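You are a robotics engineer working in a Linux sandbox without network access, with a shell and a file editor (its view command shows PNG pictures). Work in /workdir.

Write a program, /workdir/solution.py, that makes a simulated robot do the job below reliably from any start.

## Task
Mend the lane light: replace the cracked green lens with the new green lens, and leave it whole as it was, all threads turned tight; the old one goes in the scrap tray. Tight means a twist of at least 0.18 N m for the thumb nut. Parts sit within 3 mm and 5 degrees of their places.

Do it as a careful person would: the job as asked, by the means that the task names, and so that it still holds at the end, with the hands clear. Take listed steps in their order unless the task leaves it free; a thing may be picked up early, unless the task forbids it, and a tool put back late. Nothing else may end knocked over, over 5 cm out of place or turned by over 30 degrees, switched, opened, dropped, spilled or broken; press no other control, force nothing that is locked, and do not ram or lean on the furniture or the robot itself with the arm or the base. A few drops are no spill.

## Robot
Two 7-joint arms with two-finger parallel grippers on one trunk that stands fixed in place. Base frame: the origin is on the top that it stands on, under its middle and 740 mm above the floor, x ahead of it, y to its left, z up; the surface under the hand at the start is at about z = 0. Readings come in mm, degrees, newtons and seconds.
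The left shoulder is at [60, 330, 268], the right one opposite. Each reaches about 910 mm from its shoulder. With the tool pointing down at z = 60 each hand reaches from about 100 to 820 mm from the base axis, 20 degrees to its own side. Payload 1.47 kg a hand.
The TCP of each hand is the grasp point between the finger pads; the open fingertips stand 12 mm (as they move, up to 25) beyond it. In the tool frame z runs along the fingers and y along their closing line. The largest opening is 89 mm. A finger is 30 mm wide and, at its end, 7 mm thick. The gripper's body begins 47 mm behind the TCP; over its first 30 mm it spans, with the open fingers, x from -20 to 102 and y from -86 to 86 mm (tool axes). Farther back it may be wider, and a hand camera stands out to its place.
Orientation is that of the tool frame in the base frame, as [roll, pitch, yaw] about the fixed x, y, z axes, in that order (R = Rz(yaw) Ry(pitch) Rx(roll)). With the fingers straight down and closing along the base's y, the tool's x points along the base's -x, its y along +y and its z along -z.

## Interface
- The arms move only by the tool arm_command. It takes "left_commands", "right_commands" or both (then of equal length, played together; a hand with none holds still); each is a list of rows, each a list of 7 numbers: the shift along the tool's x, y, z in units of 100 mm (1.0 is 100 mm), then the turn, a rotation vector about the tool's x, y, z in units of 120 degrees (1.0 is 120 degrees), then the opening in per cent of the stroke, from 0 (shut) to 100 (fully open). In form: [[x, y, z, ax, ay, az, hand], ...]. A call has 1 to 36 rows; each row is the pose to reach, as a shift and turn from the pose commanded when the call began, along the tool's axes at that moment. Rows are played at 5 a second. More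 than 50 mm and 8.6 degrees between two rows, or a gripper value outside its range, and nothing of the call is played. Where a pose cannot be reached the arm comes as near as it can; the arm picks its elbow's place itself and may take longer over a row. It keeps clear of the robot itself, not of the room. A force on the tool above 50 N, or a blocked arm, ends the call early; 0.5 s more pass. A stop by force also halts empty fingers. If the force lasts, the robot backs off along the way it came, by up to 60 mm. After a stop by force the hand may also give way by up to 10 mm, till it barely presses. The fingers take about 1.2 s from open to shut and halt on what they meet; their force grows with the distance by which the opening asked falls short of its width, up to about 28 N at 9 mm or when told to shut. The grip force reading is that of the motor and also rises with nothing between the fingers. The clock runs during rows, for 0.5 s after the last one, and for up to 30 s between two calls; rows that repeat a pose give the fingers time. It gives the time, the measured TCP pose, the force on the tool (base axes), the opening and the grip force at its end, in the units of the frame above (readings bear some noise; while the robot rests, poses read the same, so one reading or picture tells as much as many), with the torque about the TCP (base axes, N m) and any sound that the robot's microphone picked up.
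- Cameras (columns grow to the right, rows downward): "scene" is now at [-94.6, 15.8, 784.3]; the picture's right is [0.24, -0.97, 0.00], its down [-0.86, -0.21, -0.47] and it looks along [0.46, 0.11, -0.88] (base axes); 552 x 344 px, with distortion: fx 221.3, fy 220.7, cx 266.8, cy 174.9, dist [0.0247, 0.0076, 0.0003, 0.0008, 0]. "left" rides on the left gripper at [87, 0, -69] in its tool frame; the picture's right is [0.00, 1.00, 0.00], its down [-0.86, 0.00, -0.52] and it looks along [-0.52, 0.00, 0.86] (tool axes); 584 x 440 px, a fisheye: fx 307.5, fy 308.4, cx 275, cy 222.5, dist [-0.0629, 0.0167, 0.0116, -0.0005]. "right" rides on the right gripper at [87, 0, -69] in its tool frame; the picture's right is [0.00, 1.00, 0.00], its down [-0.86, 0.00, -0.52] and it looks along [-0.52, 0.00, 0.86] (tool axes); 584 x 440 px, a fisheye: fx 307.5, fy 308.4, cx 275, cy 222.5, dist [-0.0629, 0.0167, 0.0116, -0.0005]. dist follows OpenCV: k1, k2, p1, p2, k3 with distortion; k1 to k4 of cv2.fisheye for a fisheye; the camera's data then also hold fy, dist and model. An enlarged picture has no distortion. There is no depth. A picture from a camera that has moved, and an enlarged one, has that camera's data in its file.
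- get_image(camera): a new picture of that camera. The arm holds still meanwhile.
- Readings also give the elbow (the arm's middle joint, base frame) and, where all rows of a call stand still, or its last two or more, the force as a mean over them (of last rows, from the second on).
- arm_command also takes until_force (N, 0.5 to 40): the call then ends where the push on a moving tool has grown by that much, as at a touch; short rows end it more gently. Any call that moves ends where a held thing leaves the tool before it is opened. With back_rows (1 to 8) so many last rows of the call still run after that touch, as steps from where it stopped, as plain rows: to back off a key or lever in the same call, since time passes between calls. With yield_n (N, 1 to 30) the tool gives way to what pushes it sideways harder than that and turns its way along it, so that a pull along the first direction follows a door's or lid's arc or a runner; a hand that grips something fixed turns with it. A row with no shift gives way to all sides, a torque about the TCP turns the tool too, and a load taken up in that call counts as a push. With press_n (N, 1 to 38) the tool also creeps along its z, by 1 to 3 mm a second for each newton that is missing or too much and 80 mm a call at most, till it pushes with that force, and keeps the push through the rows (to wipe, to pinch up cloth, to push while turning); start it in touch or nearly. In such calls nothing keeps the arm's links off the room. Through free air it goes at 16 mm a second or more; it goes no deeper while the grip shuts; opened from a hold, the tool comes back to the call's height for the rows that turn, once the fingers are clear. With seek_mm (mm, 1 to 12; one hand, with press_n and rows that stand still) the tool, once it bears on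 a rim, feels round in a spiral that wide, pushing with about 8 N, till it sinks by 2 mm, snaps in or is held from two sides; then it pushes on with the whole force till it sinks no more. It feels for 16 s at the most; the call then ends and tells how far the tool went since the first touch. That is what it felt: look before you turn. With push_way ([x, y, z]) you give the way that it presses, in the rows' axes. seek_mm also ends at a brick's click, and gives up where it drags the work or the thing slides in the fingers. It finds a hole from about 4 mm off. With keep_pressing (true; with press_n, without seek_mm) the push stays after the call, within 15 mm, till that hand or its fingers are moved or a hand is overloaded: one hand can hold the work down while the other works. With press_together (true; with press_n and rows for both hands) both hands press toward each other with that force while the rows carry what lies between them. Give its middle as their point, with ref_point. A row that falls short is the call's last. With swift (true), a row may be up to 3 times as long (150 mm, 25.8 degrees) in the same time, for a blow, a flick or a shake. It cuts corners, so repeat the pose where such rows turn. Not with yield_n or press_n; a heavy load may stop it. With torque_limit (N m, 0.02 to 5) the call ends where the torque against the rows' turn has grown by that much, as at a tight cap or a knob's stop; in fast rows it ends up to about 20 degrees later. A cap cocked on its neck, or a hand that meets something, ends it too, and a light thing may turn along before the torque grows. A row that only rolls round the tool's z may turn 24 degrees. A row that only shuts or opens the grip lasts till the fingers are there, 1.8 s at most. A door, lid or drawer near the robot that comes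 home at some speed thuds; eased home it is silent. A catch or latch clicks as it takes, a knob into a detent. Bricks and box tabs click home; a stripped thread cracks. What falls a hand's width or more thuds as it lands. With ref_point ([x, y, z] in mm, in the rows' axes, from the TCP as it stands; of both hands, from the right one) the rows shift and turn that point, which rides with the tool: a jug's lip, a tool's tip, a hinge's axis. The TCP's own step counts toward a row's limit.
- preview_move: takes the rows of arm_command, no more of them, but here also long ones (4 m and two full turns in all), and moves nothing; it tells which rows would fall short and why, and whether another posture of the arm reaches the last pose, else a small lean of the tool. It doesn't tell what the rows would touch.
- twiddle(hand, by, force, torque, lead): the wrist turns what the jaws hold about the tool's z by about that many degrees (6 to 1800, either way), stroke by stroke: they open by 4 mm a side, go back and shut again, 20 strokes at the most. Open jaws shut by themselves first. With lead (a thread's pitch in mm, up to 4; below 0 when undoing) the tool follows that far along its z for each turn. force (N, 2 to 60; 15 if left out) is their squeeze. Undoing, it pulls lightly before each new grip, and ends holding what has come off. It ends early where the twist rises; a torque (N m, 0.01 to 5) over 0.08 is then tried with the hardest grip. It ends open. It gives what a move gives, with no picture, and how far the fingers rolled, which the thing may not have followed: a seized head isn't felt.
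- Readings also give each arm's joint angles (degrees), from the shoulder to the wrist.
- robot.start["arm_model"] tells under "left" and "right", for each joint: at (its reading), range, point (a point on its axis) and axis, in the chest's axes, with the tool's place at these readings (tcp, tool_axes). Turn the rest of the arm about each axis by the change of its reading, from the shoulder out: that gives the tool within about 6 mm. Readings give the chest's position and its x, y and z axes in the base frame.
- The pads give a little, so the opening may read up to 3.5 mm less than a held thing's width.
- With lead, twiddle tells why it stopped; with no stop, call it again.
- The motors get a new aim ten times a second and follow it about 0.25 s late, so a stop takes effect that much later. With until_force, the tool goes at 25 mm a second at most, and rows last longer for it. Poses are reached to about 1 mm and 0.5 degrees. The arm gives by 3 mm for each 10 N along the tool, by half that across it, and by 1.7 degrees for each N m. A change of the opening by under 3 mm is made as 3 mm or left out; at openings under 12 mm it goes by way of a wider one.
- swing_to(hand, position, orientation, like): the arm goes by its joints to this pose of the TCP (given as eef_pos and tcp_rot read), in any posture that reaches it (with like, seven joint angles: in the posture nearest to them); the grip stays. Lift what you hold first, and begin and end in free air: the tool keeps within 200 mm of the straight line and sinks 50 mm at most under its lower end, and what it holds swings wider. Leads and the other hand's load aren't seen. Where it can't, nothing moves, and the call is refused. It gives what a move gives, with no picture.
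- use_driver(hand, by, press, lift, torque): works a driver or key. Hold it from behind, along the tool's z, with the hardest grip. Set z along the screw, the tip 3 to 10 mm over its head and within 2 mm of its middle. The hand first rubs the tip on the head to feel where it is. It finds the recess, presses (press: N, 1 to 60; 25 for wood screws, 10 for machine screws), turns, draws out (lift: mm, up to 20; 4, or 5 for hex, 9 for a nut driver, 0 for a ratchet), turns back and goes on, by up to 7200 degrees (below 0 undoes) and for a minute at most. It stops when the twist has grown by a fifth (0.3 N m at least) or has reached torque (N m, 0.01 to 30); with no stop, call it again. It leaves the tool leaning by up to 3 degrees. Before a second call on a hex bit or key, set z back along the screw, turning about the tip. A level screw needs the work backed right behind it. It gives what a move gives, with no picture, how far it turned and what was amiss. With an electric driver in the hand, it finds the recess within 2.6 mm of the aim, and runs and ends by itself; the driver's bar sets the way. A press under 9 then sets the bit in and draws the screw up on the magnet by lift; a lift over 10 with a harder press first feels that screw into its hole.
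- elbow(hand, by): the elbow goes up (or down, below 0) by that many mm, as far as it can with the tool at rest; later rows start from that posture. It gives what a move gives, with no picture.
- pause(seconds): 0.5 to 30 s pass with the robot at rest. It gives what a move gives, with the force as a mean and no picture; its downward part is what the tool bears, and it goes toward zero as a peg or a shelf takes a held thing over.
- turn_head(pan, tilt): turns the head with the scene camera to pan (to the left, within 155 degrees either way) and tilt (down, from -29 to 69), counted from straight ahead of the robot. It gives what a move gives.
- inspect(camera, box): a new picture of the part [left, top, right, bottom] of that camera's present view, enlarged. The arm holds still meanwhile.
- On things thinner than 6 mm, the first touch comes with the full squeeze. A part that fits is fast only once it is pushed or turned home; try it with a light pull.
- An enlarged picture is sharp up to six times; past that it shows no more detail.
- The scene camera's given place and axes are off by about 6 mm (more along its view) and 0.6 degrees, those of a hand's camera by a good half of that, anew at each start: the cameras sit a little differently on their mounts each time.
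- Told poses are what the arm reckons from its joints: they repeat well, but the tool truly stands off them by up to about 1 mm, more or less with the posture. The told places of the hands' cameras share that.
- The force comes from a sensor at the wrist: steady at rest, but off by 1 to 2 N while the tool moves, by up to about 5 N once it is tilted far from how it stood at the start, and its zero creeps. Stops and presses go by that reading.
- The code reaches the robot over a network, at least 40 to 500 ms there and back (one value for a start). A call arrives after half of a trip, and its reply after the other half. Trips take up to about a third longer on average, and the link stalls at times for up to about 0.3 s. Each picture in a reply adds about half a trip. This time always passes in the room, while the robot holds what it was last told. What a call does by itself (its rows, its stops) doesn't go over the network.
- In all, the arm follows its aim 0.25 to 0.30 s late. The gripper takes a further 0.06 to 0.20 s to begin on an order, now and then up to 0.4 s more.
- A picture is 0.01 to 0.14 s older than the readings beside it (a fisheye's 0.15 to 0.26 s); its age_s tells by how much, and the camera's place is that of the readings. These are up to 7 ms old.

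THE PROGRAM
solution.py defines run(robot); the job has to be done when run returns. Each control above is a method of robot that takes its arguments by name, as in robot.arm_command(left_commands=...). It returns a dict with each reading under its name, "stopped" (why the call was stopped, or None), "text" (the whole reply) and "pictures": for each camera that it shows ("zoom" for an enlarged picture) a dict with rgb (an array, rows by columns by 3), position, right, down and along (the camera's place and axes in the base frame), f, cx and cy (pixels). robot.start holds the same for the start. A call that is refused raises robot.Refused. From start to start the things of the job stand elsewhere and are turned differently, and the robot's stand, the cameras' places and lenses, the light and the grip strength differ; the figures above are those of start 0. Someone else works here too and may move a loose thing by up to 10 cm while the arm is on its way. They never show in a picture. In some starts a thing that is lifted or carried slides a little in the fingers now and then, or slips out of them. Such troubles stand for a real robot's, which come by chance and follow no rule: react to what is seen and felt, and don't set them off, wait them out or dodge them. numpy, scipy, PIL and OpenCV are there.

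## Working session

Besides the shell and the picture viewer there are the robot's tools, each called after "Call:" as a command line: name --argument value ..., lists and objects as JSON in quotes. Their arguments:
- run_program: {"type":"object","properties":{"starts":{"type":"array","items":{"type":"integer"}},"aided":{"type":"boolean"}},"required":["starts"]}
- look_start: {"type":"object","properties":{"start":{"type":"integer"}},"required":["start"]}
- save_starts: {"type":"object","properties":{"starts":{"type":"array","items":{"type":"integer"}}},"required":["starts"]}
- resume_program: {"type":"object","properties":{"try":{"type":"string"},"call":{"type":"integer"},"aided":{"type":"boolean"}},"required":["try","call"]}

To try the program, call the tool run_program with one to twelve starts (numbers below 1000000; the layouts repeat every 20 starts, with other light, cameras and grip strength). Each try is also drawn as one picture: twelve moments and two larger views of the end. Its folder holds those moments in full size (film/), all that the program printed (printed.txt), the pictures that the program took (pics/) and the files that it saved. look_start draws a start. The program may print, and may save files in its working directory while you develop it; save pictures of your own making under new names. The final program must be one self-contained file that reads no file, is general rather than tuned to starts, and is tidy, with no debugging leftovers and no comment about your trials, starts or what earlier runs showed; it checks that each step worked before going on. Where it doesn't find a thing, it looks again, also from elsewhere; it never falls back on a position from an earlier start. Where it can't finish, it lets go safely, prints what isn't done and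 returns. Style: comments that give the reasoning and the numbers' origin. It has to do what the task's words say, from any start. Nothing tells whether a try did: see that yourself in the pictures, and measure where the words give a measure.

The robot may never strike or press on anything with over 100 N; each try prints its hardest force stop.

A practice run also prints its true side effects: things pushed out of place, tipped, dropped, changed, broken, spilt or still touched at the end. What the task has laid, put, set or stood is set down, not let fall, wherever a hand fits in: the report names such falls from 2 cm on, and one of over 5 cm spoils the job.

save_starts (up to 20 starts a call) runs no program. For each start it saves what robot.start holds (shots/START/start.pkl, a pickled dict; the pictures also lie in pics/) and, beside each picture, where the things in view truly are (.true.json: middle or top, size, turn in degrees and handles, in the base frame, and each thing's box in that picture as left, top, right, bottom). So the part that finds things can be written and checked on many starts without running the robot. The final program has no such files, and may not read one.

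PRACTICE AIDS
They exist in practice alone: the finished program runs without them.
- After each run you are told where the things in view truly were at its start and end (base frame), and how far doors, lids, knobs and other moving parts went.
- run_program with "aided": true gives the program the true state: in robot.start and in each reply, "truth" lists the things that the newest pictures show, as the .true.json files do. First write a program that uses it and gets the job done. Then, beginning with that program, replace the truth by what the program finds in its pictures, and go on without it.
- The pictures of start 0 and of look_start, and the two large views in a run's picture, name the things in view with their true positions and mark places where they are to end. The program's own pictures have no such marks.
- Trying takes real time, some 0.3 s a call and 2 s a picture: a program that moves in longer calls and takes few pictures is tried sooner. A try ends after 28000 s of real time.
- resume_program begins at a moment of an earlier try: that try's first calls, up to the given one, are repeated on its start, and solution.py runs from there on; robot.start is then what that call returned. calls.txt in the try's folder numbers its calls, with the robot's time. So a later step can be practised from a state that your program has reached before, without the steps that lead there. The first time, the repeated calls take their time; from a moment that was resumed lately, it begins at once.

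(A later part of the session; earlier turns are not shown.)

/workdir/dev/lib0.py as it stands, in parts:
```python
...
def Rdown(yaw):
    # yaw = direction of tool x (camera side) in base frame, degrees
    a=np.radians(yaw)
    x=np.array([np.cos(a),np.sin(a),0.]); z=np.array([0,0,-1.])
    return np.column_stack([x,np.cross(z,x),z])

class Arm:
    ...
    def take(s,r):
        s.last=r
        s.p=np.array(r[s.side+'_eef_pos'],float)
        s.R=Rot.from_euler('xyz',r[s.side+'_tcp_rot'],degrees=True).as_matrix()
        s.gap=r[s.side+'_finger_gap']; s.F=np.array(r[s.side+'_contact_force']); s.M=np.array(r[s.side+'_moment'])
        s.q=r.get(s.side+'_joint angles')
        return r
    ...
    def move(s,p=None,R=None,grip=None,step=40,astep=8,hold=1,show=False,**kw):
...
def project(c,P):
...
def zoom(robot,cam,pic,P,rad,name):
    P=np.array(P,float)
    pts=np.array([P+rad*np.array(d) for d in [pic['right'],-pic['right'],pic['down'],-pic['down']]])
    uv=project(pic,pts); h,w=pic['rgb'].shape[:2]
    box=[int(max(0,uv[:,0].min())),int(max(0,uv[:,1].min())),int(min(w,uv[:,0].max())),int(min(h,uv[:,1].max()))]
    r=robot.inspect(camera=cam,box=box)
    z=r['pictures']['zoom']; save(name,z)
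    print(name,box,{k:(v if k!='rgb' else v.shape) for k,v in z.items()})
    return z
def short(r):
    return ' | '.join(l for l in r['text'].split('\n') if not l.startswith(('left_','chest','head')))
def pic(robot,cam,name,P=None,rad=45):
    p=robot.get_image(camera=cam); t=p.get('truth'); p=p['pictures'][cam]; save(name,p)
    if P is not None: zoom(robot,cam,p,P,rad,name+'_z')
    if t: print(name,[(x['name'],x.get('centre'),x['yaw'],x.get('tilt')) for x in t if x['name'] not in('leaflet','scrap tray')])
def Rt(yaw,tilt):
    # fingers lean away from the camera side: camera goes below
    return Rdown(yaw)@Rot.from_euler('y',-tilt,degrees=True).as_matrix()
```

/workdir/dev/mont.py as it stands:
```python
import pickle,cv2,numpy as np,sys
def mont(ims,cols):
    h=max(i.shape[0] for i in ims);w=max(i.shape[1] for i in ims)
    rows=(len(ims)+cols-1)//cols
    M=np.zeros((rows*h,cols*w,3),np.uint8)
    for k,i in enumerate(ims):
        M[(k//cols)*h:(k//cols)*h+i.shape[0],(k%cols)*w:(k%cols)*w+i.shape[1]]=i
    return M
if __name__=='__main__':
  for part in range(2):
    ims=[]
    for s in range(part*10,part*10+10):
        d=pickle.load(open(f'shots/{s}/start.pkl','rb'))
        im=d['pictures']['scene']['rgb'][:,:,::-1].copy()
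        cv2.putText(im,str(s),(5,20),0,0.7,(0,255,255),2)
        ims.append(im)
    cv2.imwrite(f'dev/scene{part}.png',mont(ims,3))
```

View /workdir/dev/v.png

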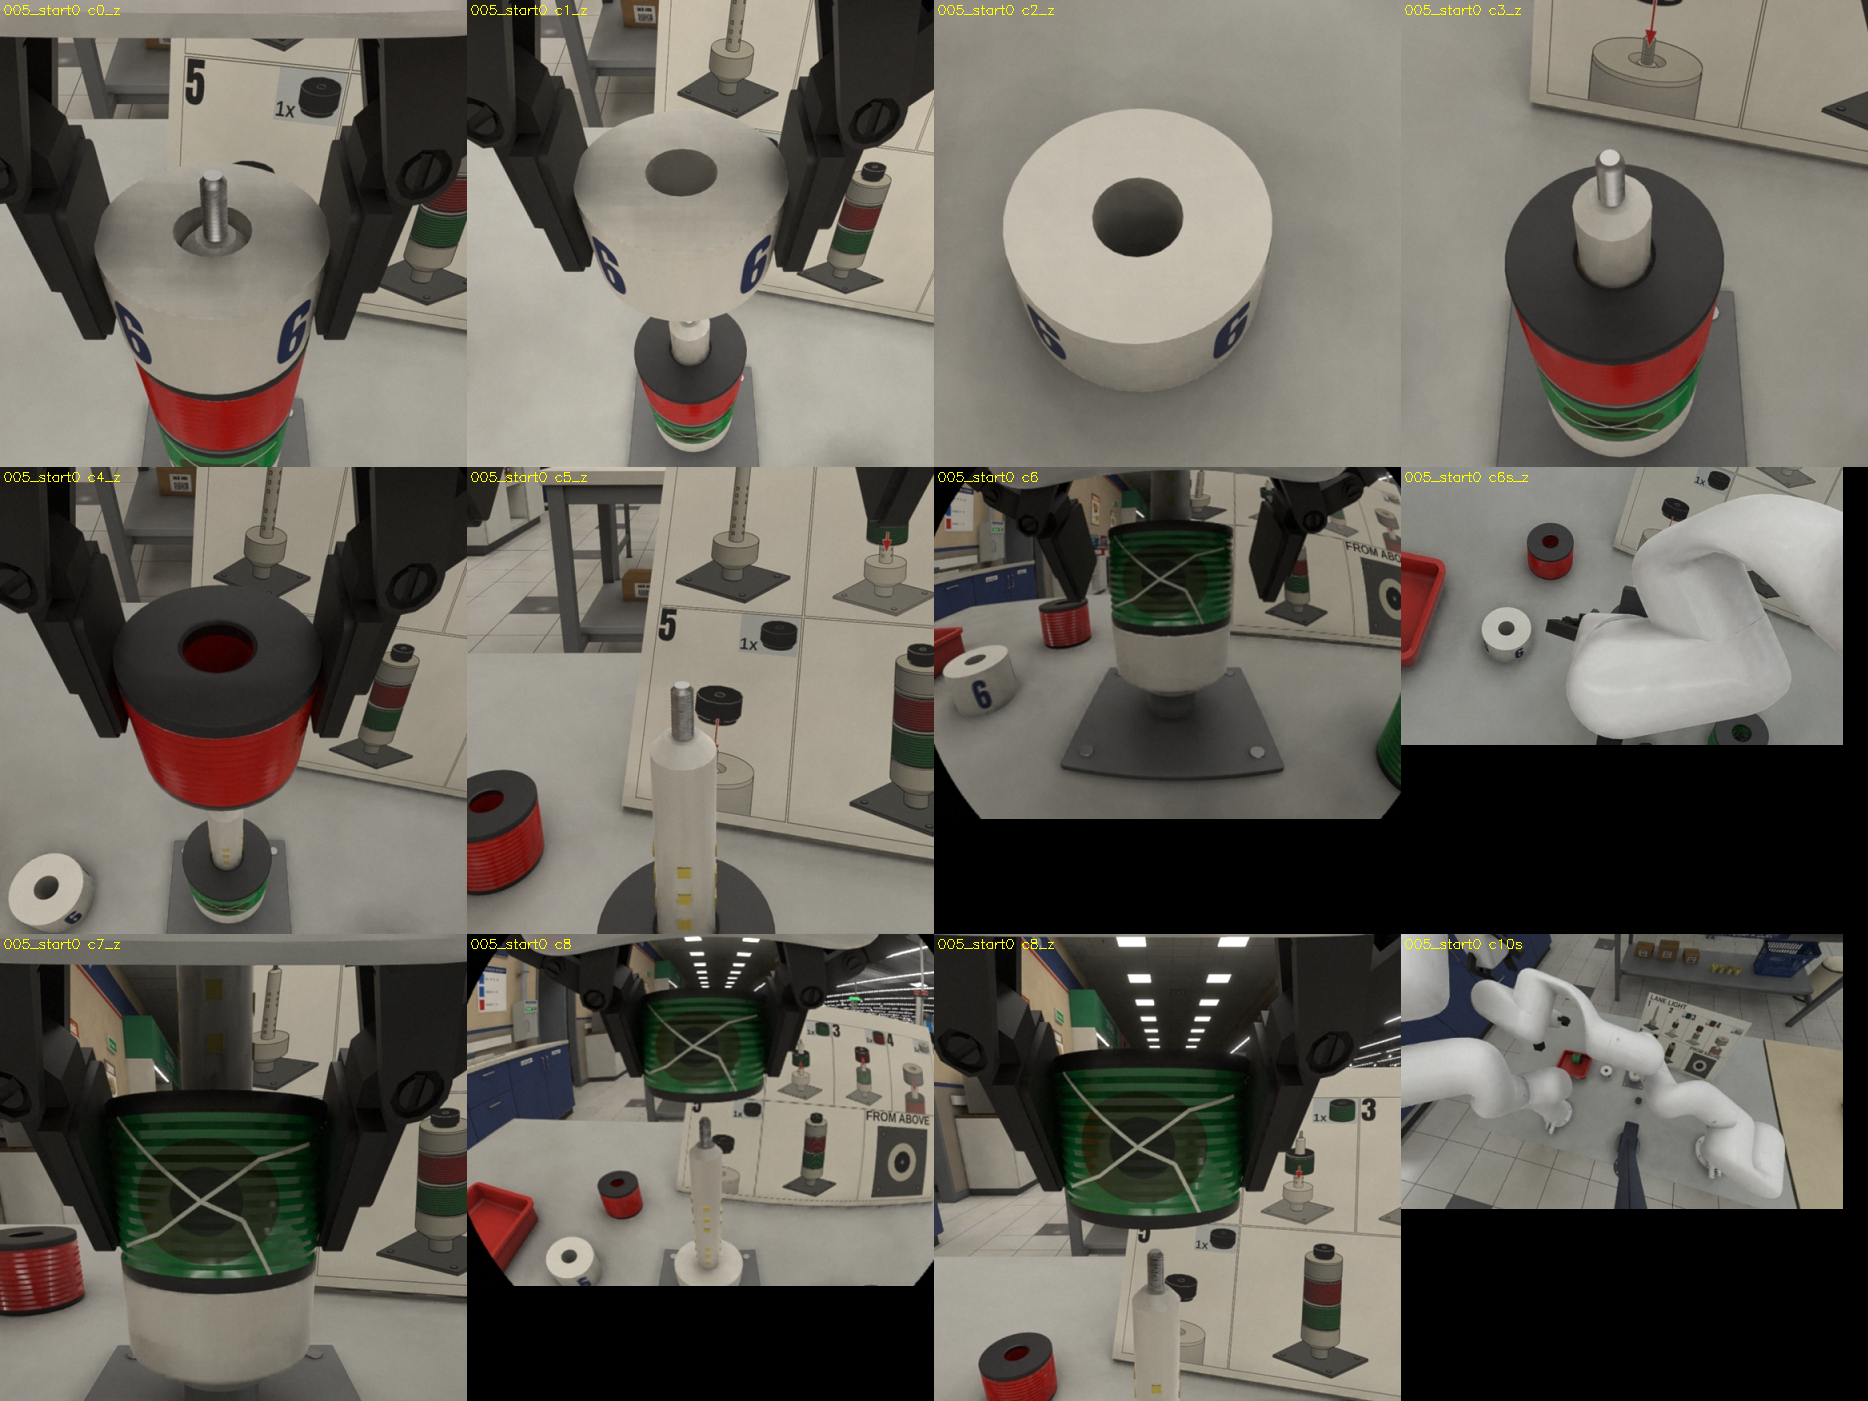

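```bash
cd /workdir; cat > dev/geo.py <<'E'
import pickle,numpy as np,sys,json
sys.path.insert(0,'dev')
from lib0 import *
from mont import mont
np.set_printoptions(precision=1,suppress=True,linewidth=200)
def rect(c,o,u,v,ur,vr,s,grid=20):
    U,V=np.meshgrid(np.arange(ur[0],ur[1],1/s),np.arange(vr[1],vr[0],-1/s))
    P=np.array(o)+U[...,None]*np.array(u)+V[...,None]*np.array(v)
    uv=project(c,P.reshape(-1,3)).reshape(*U.shape,2).astype(np.float32)
    im=cv2.remap(c['rgb'][:,:,::-1].copy(),uv[...,0],uv[...,1],cv2.INTER_CUBIC)
    if grid:
      for a in range(int(np.ceil(ur[0]/grid))*grid,ur[1],grid):
        cv2.putText(im,str(a),(int((a-ur[0])*s)-8,10),0,0.3,(0,255,255),1)
        for b in range(int(np.ceil(vr[0]/grid))*grid,vr[1],grid):
            cv2.circle(im,(int((a-ur[0])*s),int((vr[1]-b)*s)),1,(0,255,255),-1)
            cv2.putText(im,str(b),(0,int((vr[1]-b)*s)),0,0.3,(0,255,255),1)
    return im
L=lambda n:pickle.load(open(n+'.pkl','rb'))
if __name__=='__main__':
    ims=[]
    c=L('runs/004_start0/b3_z'); ims.append(rect(c,[310,30,240],[-1,0,0],[0,0,1],(-100,100),(-40,180),3))
    c=L('runs/004_start0/b2_z'); ims.append(rect(c,[310,30,240],[-1,0,0],[0,0,1],(-80,120),(-40,180),3))
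    c=L('runs/005_start0/c5_z'); ims.append(rect(c,[310,30,0],[0,-1,0],[0,0,1],(-35,35),(120,200),8,5))
    c=L('runs/004_start0/b3'); ims.append(rect(c,[0,0,0],[-1,0,0],[0,0,1],(-150,150),(-40,300),2))
    c=L('runs/005_start0/c7_z'); ims.append(rect(c,[282,30,0],[0,-1,0],[0,0,1],(-35,35),(30,110),8,5))
    c=L('runs/004_start0/b5_z'); ims.append(rect(c,[201,-10,17],[0,-1,0],[1,0,0],(-25,25),(-30,25),12,5))
    cv2.imwrite('dev/v.png',mont(ims,3))
    ims=[]
    for s,cam in [(9,'scene'),(17,'scene'),(0,'right'),(18,'right')]:
        d=pickle.load(open(f'shots/{s}/start.pkl','rb'))
        t=[x for c in ['scene','left','right'] for x in json.load(open(f'shots/{s}/pics/000_{c}.true.json'))['things'] if x['name']=='leaflet'][0]
        a=np.radians(t['yaw']);u=np.array([np.cos(a),np.sin(a),0]);n=np.array([-u[1],u[0],0]);al=np.radians(62)
        o=np.array([*t['centre'][:2],0])-n*96.5
        ims.append(rect(d['pictures'][cam],o,u,n*np.cos(al)+np.array([0,0,np.sin(al)]),(-240,240),(-30,330),1.8))
    cv2.imwrite('dev/v2.png',mont(ims,2))
E
python3 dev/geo.py
```

```text
(no output)
```

View /workdir/dev/v.png

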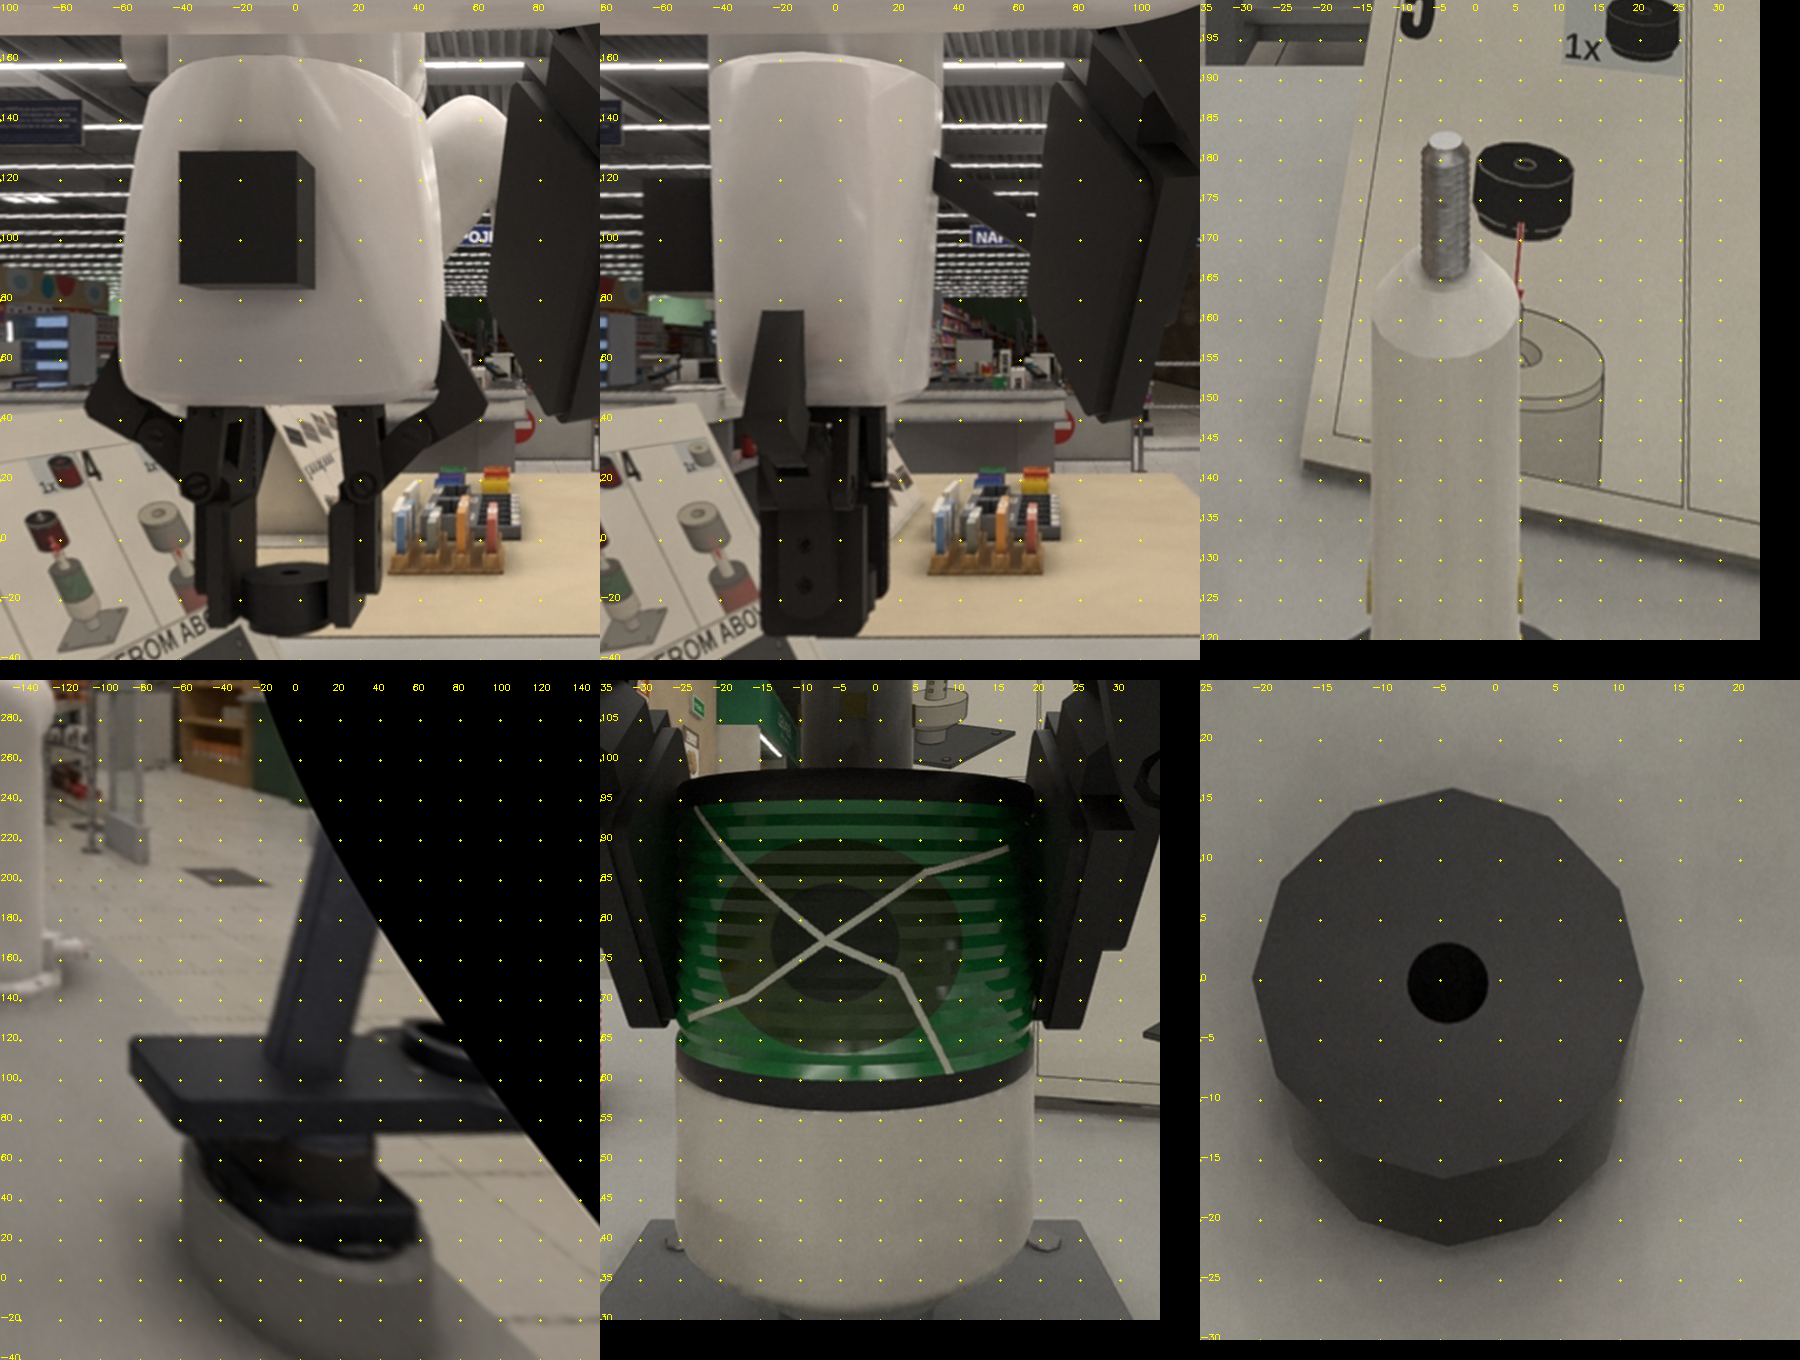

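View /workdir/dev/v2.png

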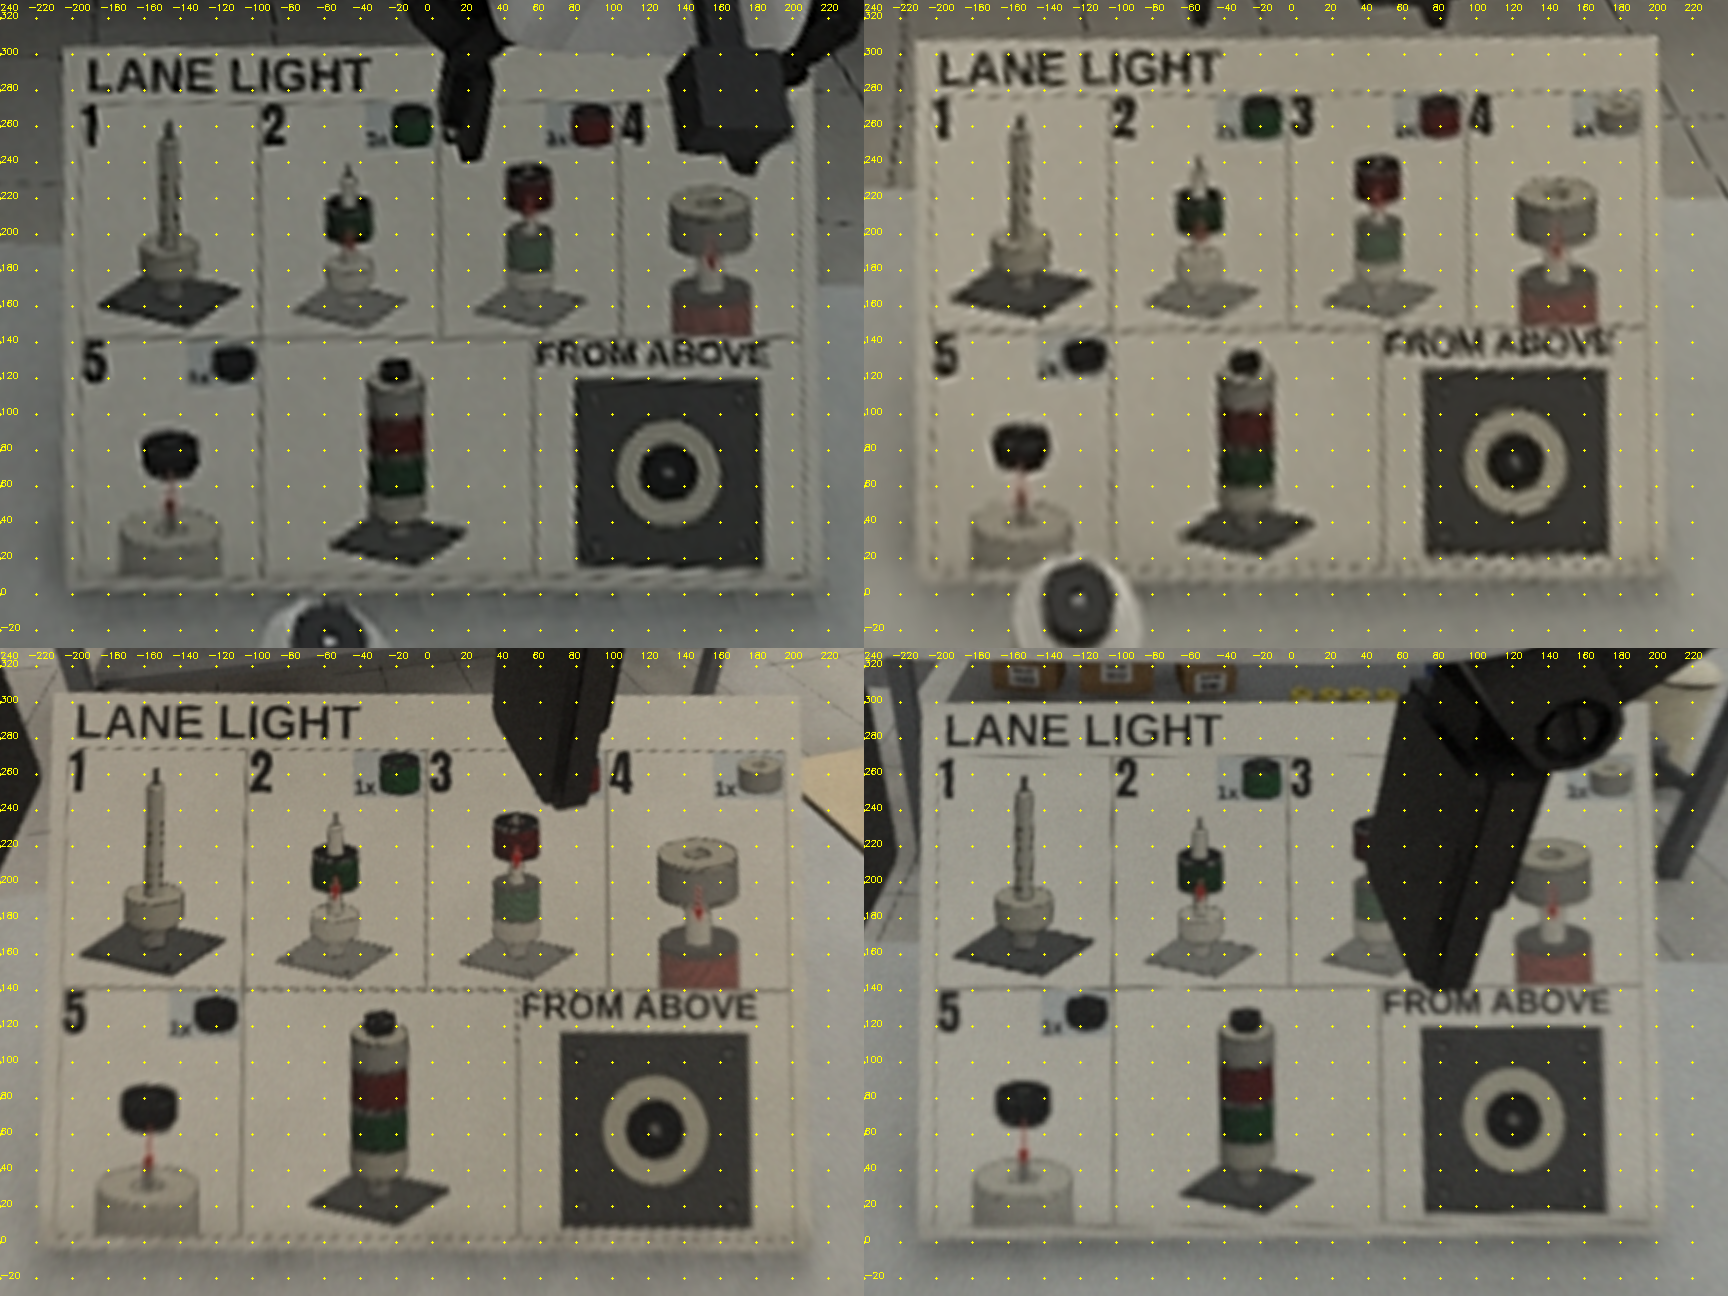

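```bash
cd /workdir; cat runs/005_start0/calls.txt | tail -3; cat > dev/e5.py <<'E'
def run(robot):
    r=robot.pause(seconds=0.5); robot.start.update(r)
    a=Arm(robot,'right'); l=Arm(robot,'left')
    x,y=310,30
    r=a.take(robot.swing_to(hand='right',position=[x,y,300],orientation=[180,0,180],like=[55,-7,0,120,0,67,-125])); print(short(r)); a.cp=np.array([x,y,300.]); a.cR=Rdown(180)
    # how low can a leaning hand go
    for tilt in (40,45,50):
        R=Rt(250,tilt) if 0 else Rt(180,tilt)
        a.move([330,-150,300],R,grip=63)
        break
    a.move([290,-220,300],Rt(150,0))
    a.move([290,-220,70])
    a.move([290,-220,10],step=3,until_force=3)
    a.move([290,-220,300])
    a.move([500,70,300],Rt(150,0)); 
    r=a.take(robot.swing_to(hand='right',position=[x,y,300],orientation=[180,0,180],like=[55,-7,0,120,0,67,-125])); a.cp=np.array([x,y,300.]); a.cR=Rdown(180)
    R=Rt(-20,42); off=-8*R[:,2]; g=np.array([241,-101,0.])
    a.move([241,-101,300],Rt(90,0),grip=90)
    R=Rt(70,42); off=-8*R[:,2]
    R=Rt(130,42); off=-8*R[:,2]
    a.move(g+[0,0,240]+off,R,show=True)
    a.move(g+[0,0,100]+off,R,step=5,until_force=5)
    pic(robot,'right','d0',g+[0,0,25],50)
    a.move(g+[0,0,5]+off,R,step=4,until_force=3)
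    a.move(g+[0,0,25]+off,R)
    pic(robot,'right','d1',g+[0,0,21],45)
    a.move(grip=0,hold=3)
    a.move(g+[0,0,225]+off)
    R=Rt(160,42); off=-8*R[:,2]
    a.move(np.array([x,y,225])+off,R)
    pic(robot,'right','d2',[x,y,205],55)
    a.move(np.array([x+4,y,215])+off,R)
    a.move(np.array([x+4,y,140])+off,R,step=4,until_force=8,show=True)
    r=robot.pause(seconds=0.5); print(short(r))
    pic(robot,'right','d3',[x,y,170],55)
    a.cR=R
    a.move(np.array([x,y,190])+off,R,step=4)
    a.move(np.array([x,y,70])+off,R,step=4,until_force=8)
    a.move(grip=90,hold=3)
    pic(robot,'right','d4',[x,y,80],55)
    a.cR=R
    a.move(np.array([x,y,240])+off,R)
    a.move([430,150,240],Rdown(180))
    a.move([430,150,42.5],step=20)
    a.move(grip=0,hold=3)
    a.move([430,150,245])
    a.move([x,y,245])
    a.move([x,y,130],step=4,until_force=6); a.cR=Rdown(180)
    a.move(grip=90,hold=3)
    a.move([x,y,240])
    a.move([309,172,240])
    a.move([309,172,28],step=20)
    a.move(grip=0,hold=3)
    a.move([309,172,240])
    a.move([x,y,240])
    a.move([x,y,160],step=4,until_force=6); a.cR=Rdown(180)
    a.move(grip=90,hold=3)
    a.move([x,y,240])
    a.move([201,-10,240],grip=60)
    a.move([201,-10,27],step=20)
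    a.move(grip=0,hold=3)
    pic(robot,'right','d5',[201,-10,10],35)
    a.move([201,-10,240])
    a.move([x,y,240])
    a.move([x,y,218],step=10)
    pic(robot,'right','d6',[x,y,195],40)
    a.move([x,y,195],step=2,until_force=4); a.cR=Rdown(180)
    pic(robot,'right','d7',[x,y,190],40)
    for k in range(4):
        r=a.take(robot.twiddle(hand='right',by=1800,lead=1.0,force=20,torque=0.28)); print(short(r))
        pic(robot,'right','e%d'%k,[x,y,180],40)
        if r['stopped']: break
E
cat dev/lib0.py dev/e5.py > solution.py
```

```text
96 295.9 s arm_command
97 296.0 s get_image
98 296.1 s inspect
```

Call:
resume_program --try "005_start0" --call 96 --aided true

```text
start 0: the program ran to its end; ended at 559 s after 72 calls; force stops 0; side effects: signal cracked was dropped, not set down; picture: runs/006_start0/film.png
truly, at the start (base frame, mm): green lens middle [241.0, -101.0, 21.0], turned -176.0 degrees; red lens middle [310.0, 30.0, 119.0], turned -90.0 degrees; number drum middle [310.0, 30.0, 155.0], turned -90.0 degrees; thumb nut middle [310.0, 30.0, 178.0], turned -90.0 degrees; cracked green lens middle [310.0, 30.0, 77.0], turned -90.0 degrees; scrap tray top [310.0, 340.0, 4.0], turned -90.0 degrees; leaflet middle [513.0, -147.0, 133.0], turned -103.0 degrees
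truly, at the end (base frame, mm): green lens middle [310.0, 30.0, 77.0], turned -142.0 degrees; red lens middle [310.0, 30.0, 119.0], turned -90.0 degrees; number drum middle [384.0, 127.0, 15.0], turned -89.0 degrees; thumb nut middle [310.0, 30.0, 178.0], turned -93.0 degrees; cracked green lens middle [340.0, 333.0, 31.0], turned -176.0 degrees; scrap tray top [310.0, 340.0, 4.0], turned -90.0 degrees; leaflet middle [513.0, -147.0, 133.0], turned -103.0 degrees; scrap tray middle [310.0, 340.0, 18.0], turned -90.0 degrees
, 152.5] | right_elbow: [70.9, -293.9, 562.9] | fingers rolled: 1180.0 | strokes: 7
e0_z [177, 191, 372, 379] {'position': array([296.6, -53.5, 268.4]), 'right': array([-0.9844,  0.1753,  0.0165]), 'down': array([0.1592, 0.8464, 0.5084]), 'along': array([ 0.075,  0.503, -0.861]), 'f': 786.9, 'cx': 293.4, 'cy': 100.0, 'age_s': 0.22, 'rgb': (584, 584, 3)}
e0 [('green lens', [310.0, 30.0, 77.0], -142.0, 0), ('red lens', [310.0, 30.0, 119.0], -90.0, 0), ('number drum', [384.0, 127.0, 15.0], -89.0, 0), ('thumb nut', [310.0, 30.0, 181.0], 168.0, 0), ('cracked green lens', [340.0, 333.0, 31.0], -176.0, 90)]
t: 534.0 | right_eef_pos: [308.9, 29.8, 195.1] | right_tcp_rot: [179.9, -0.2, -101.1] | right_contact_force: [0.1, 0.1, 0.7] | right_mean force: [0.07, 0.16, 0.45] | right_moment: [-0.01, 0.02, 0.0] | right_finger_gap: 47.6 | right_grip_force: 0.0 | right_joint angles: [21.5, -4.5, 33.2, 126.8, 3.0, 57.2, 154.2] | right_elbow: [69.1, -296.1, 563.9] | fingers rolled: 900.0 | strokes: 6
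e1_z [173, 196, 371, 387] {'position': array([292.5, -53.9, 264. ]), 'right': array([-0.9807,  0.1955,  0.0032]), 'down': array([0.1692, 0.8404, 0.5151]), 'along': array([ 0.0979,  0.5057, -0.8572]), 'f': 763.9, 'cx': 301.5, 'cy': 83.6, 'age_s': 0.242, 'rgb': (584, 584, 3)}
e1 [('green lens', [310.0, 30.0, 77.0], -142.0, 0), ('red lens', [310.0, 30.0, 119.0], -90.0, 0), ('number drum', [384.0, 127.0, 15.0], -89.0, 0), ('thumb nut', [310.0, 30.0, 179.0], -12.0, 0), ('cracked green lens', [340.0, 333.0, 31.0], -176.0, 90)]
t: 559.0 | right_eef_pos: [309.4, 30.0, 194.8] | right_tcp_rot: [180.0, 0.4, -30.3] | right_contact_force: [0.4, 0.4, 0.1] | right_mean force: [0.26, 0.56, 0.22] | right_moment: [-0.05, 0.06, 0.0] | right_finger_gap: 47.6 | right_grip_force: 0.0 | right_joint angles: [24.3, -4.4, 30.3, 126.9, 3.1, 57.0, 83.1] | right_elbow: [69.9, -295.9, 563.9] | fingers rolled: 84.0 | strokes: 3 | stopped: the twist at the wrist rose to the torque asked for
e2_z [175, 194, 374, 386] {'position': array([384. , -13.3, 262.8]), 'right': array([-0.5068, -0.8621,  0.0011]), 'down': array([-0.7334,  0.4317,  0.5252]), 'along': array([-0.4532,  0.2653, -0.851 ]), 'f': 760.8, 'cx': 293.5, 'cy': 89.4, 'age_s': 0.228, 'rgb': (584, 584, 3)}
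e2 [('green lens', [310.0, 30.0, 77.0], -142.0, 0), ('red lens', [310.0, 30.0, 119.0], -90.0, 0), ('number drum', [384.0, 127.0, 15.0], -89.0, 0), ('thumb nut', [310.0, 30.0, 178.0], -93.0, 0), ('cracked green lens', [340.0, 333.0, 31.0], -176.0, 90)]
```

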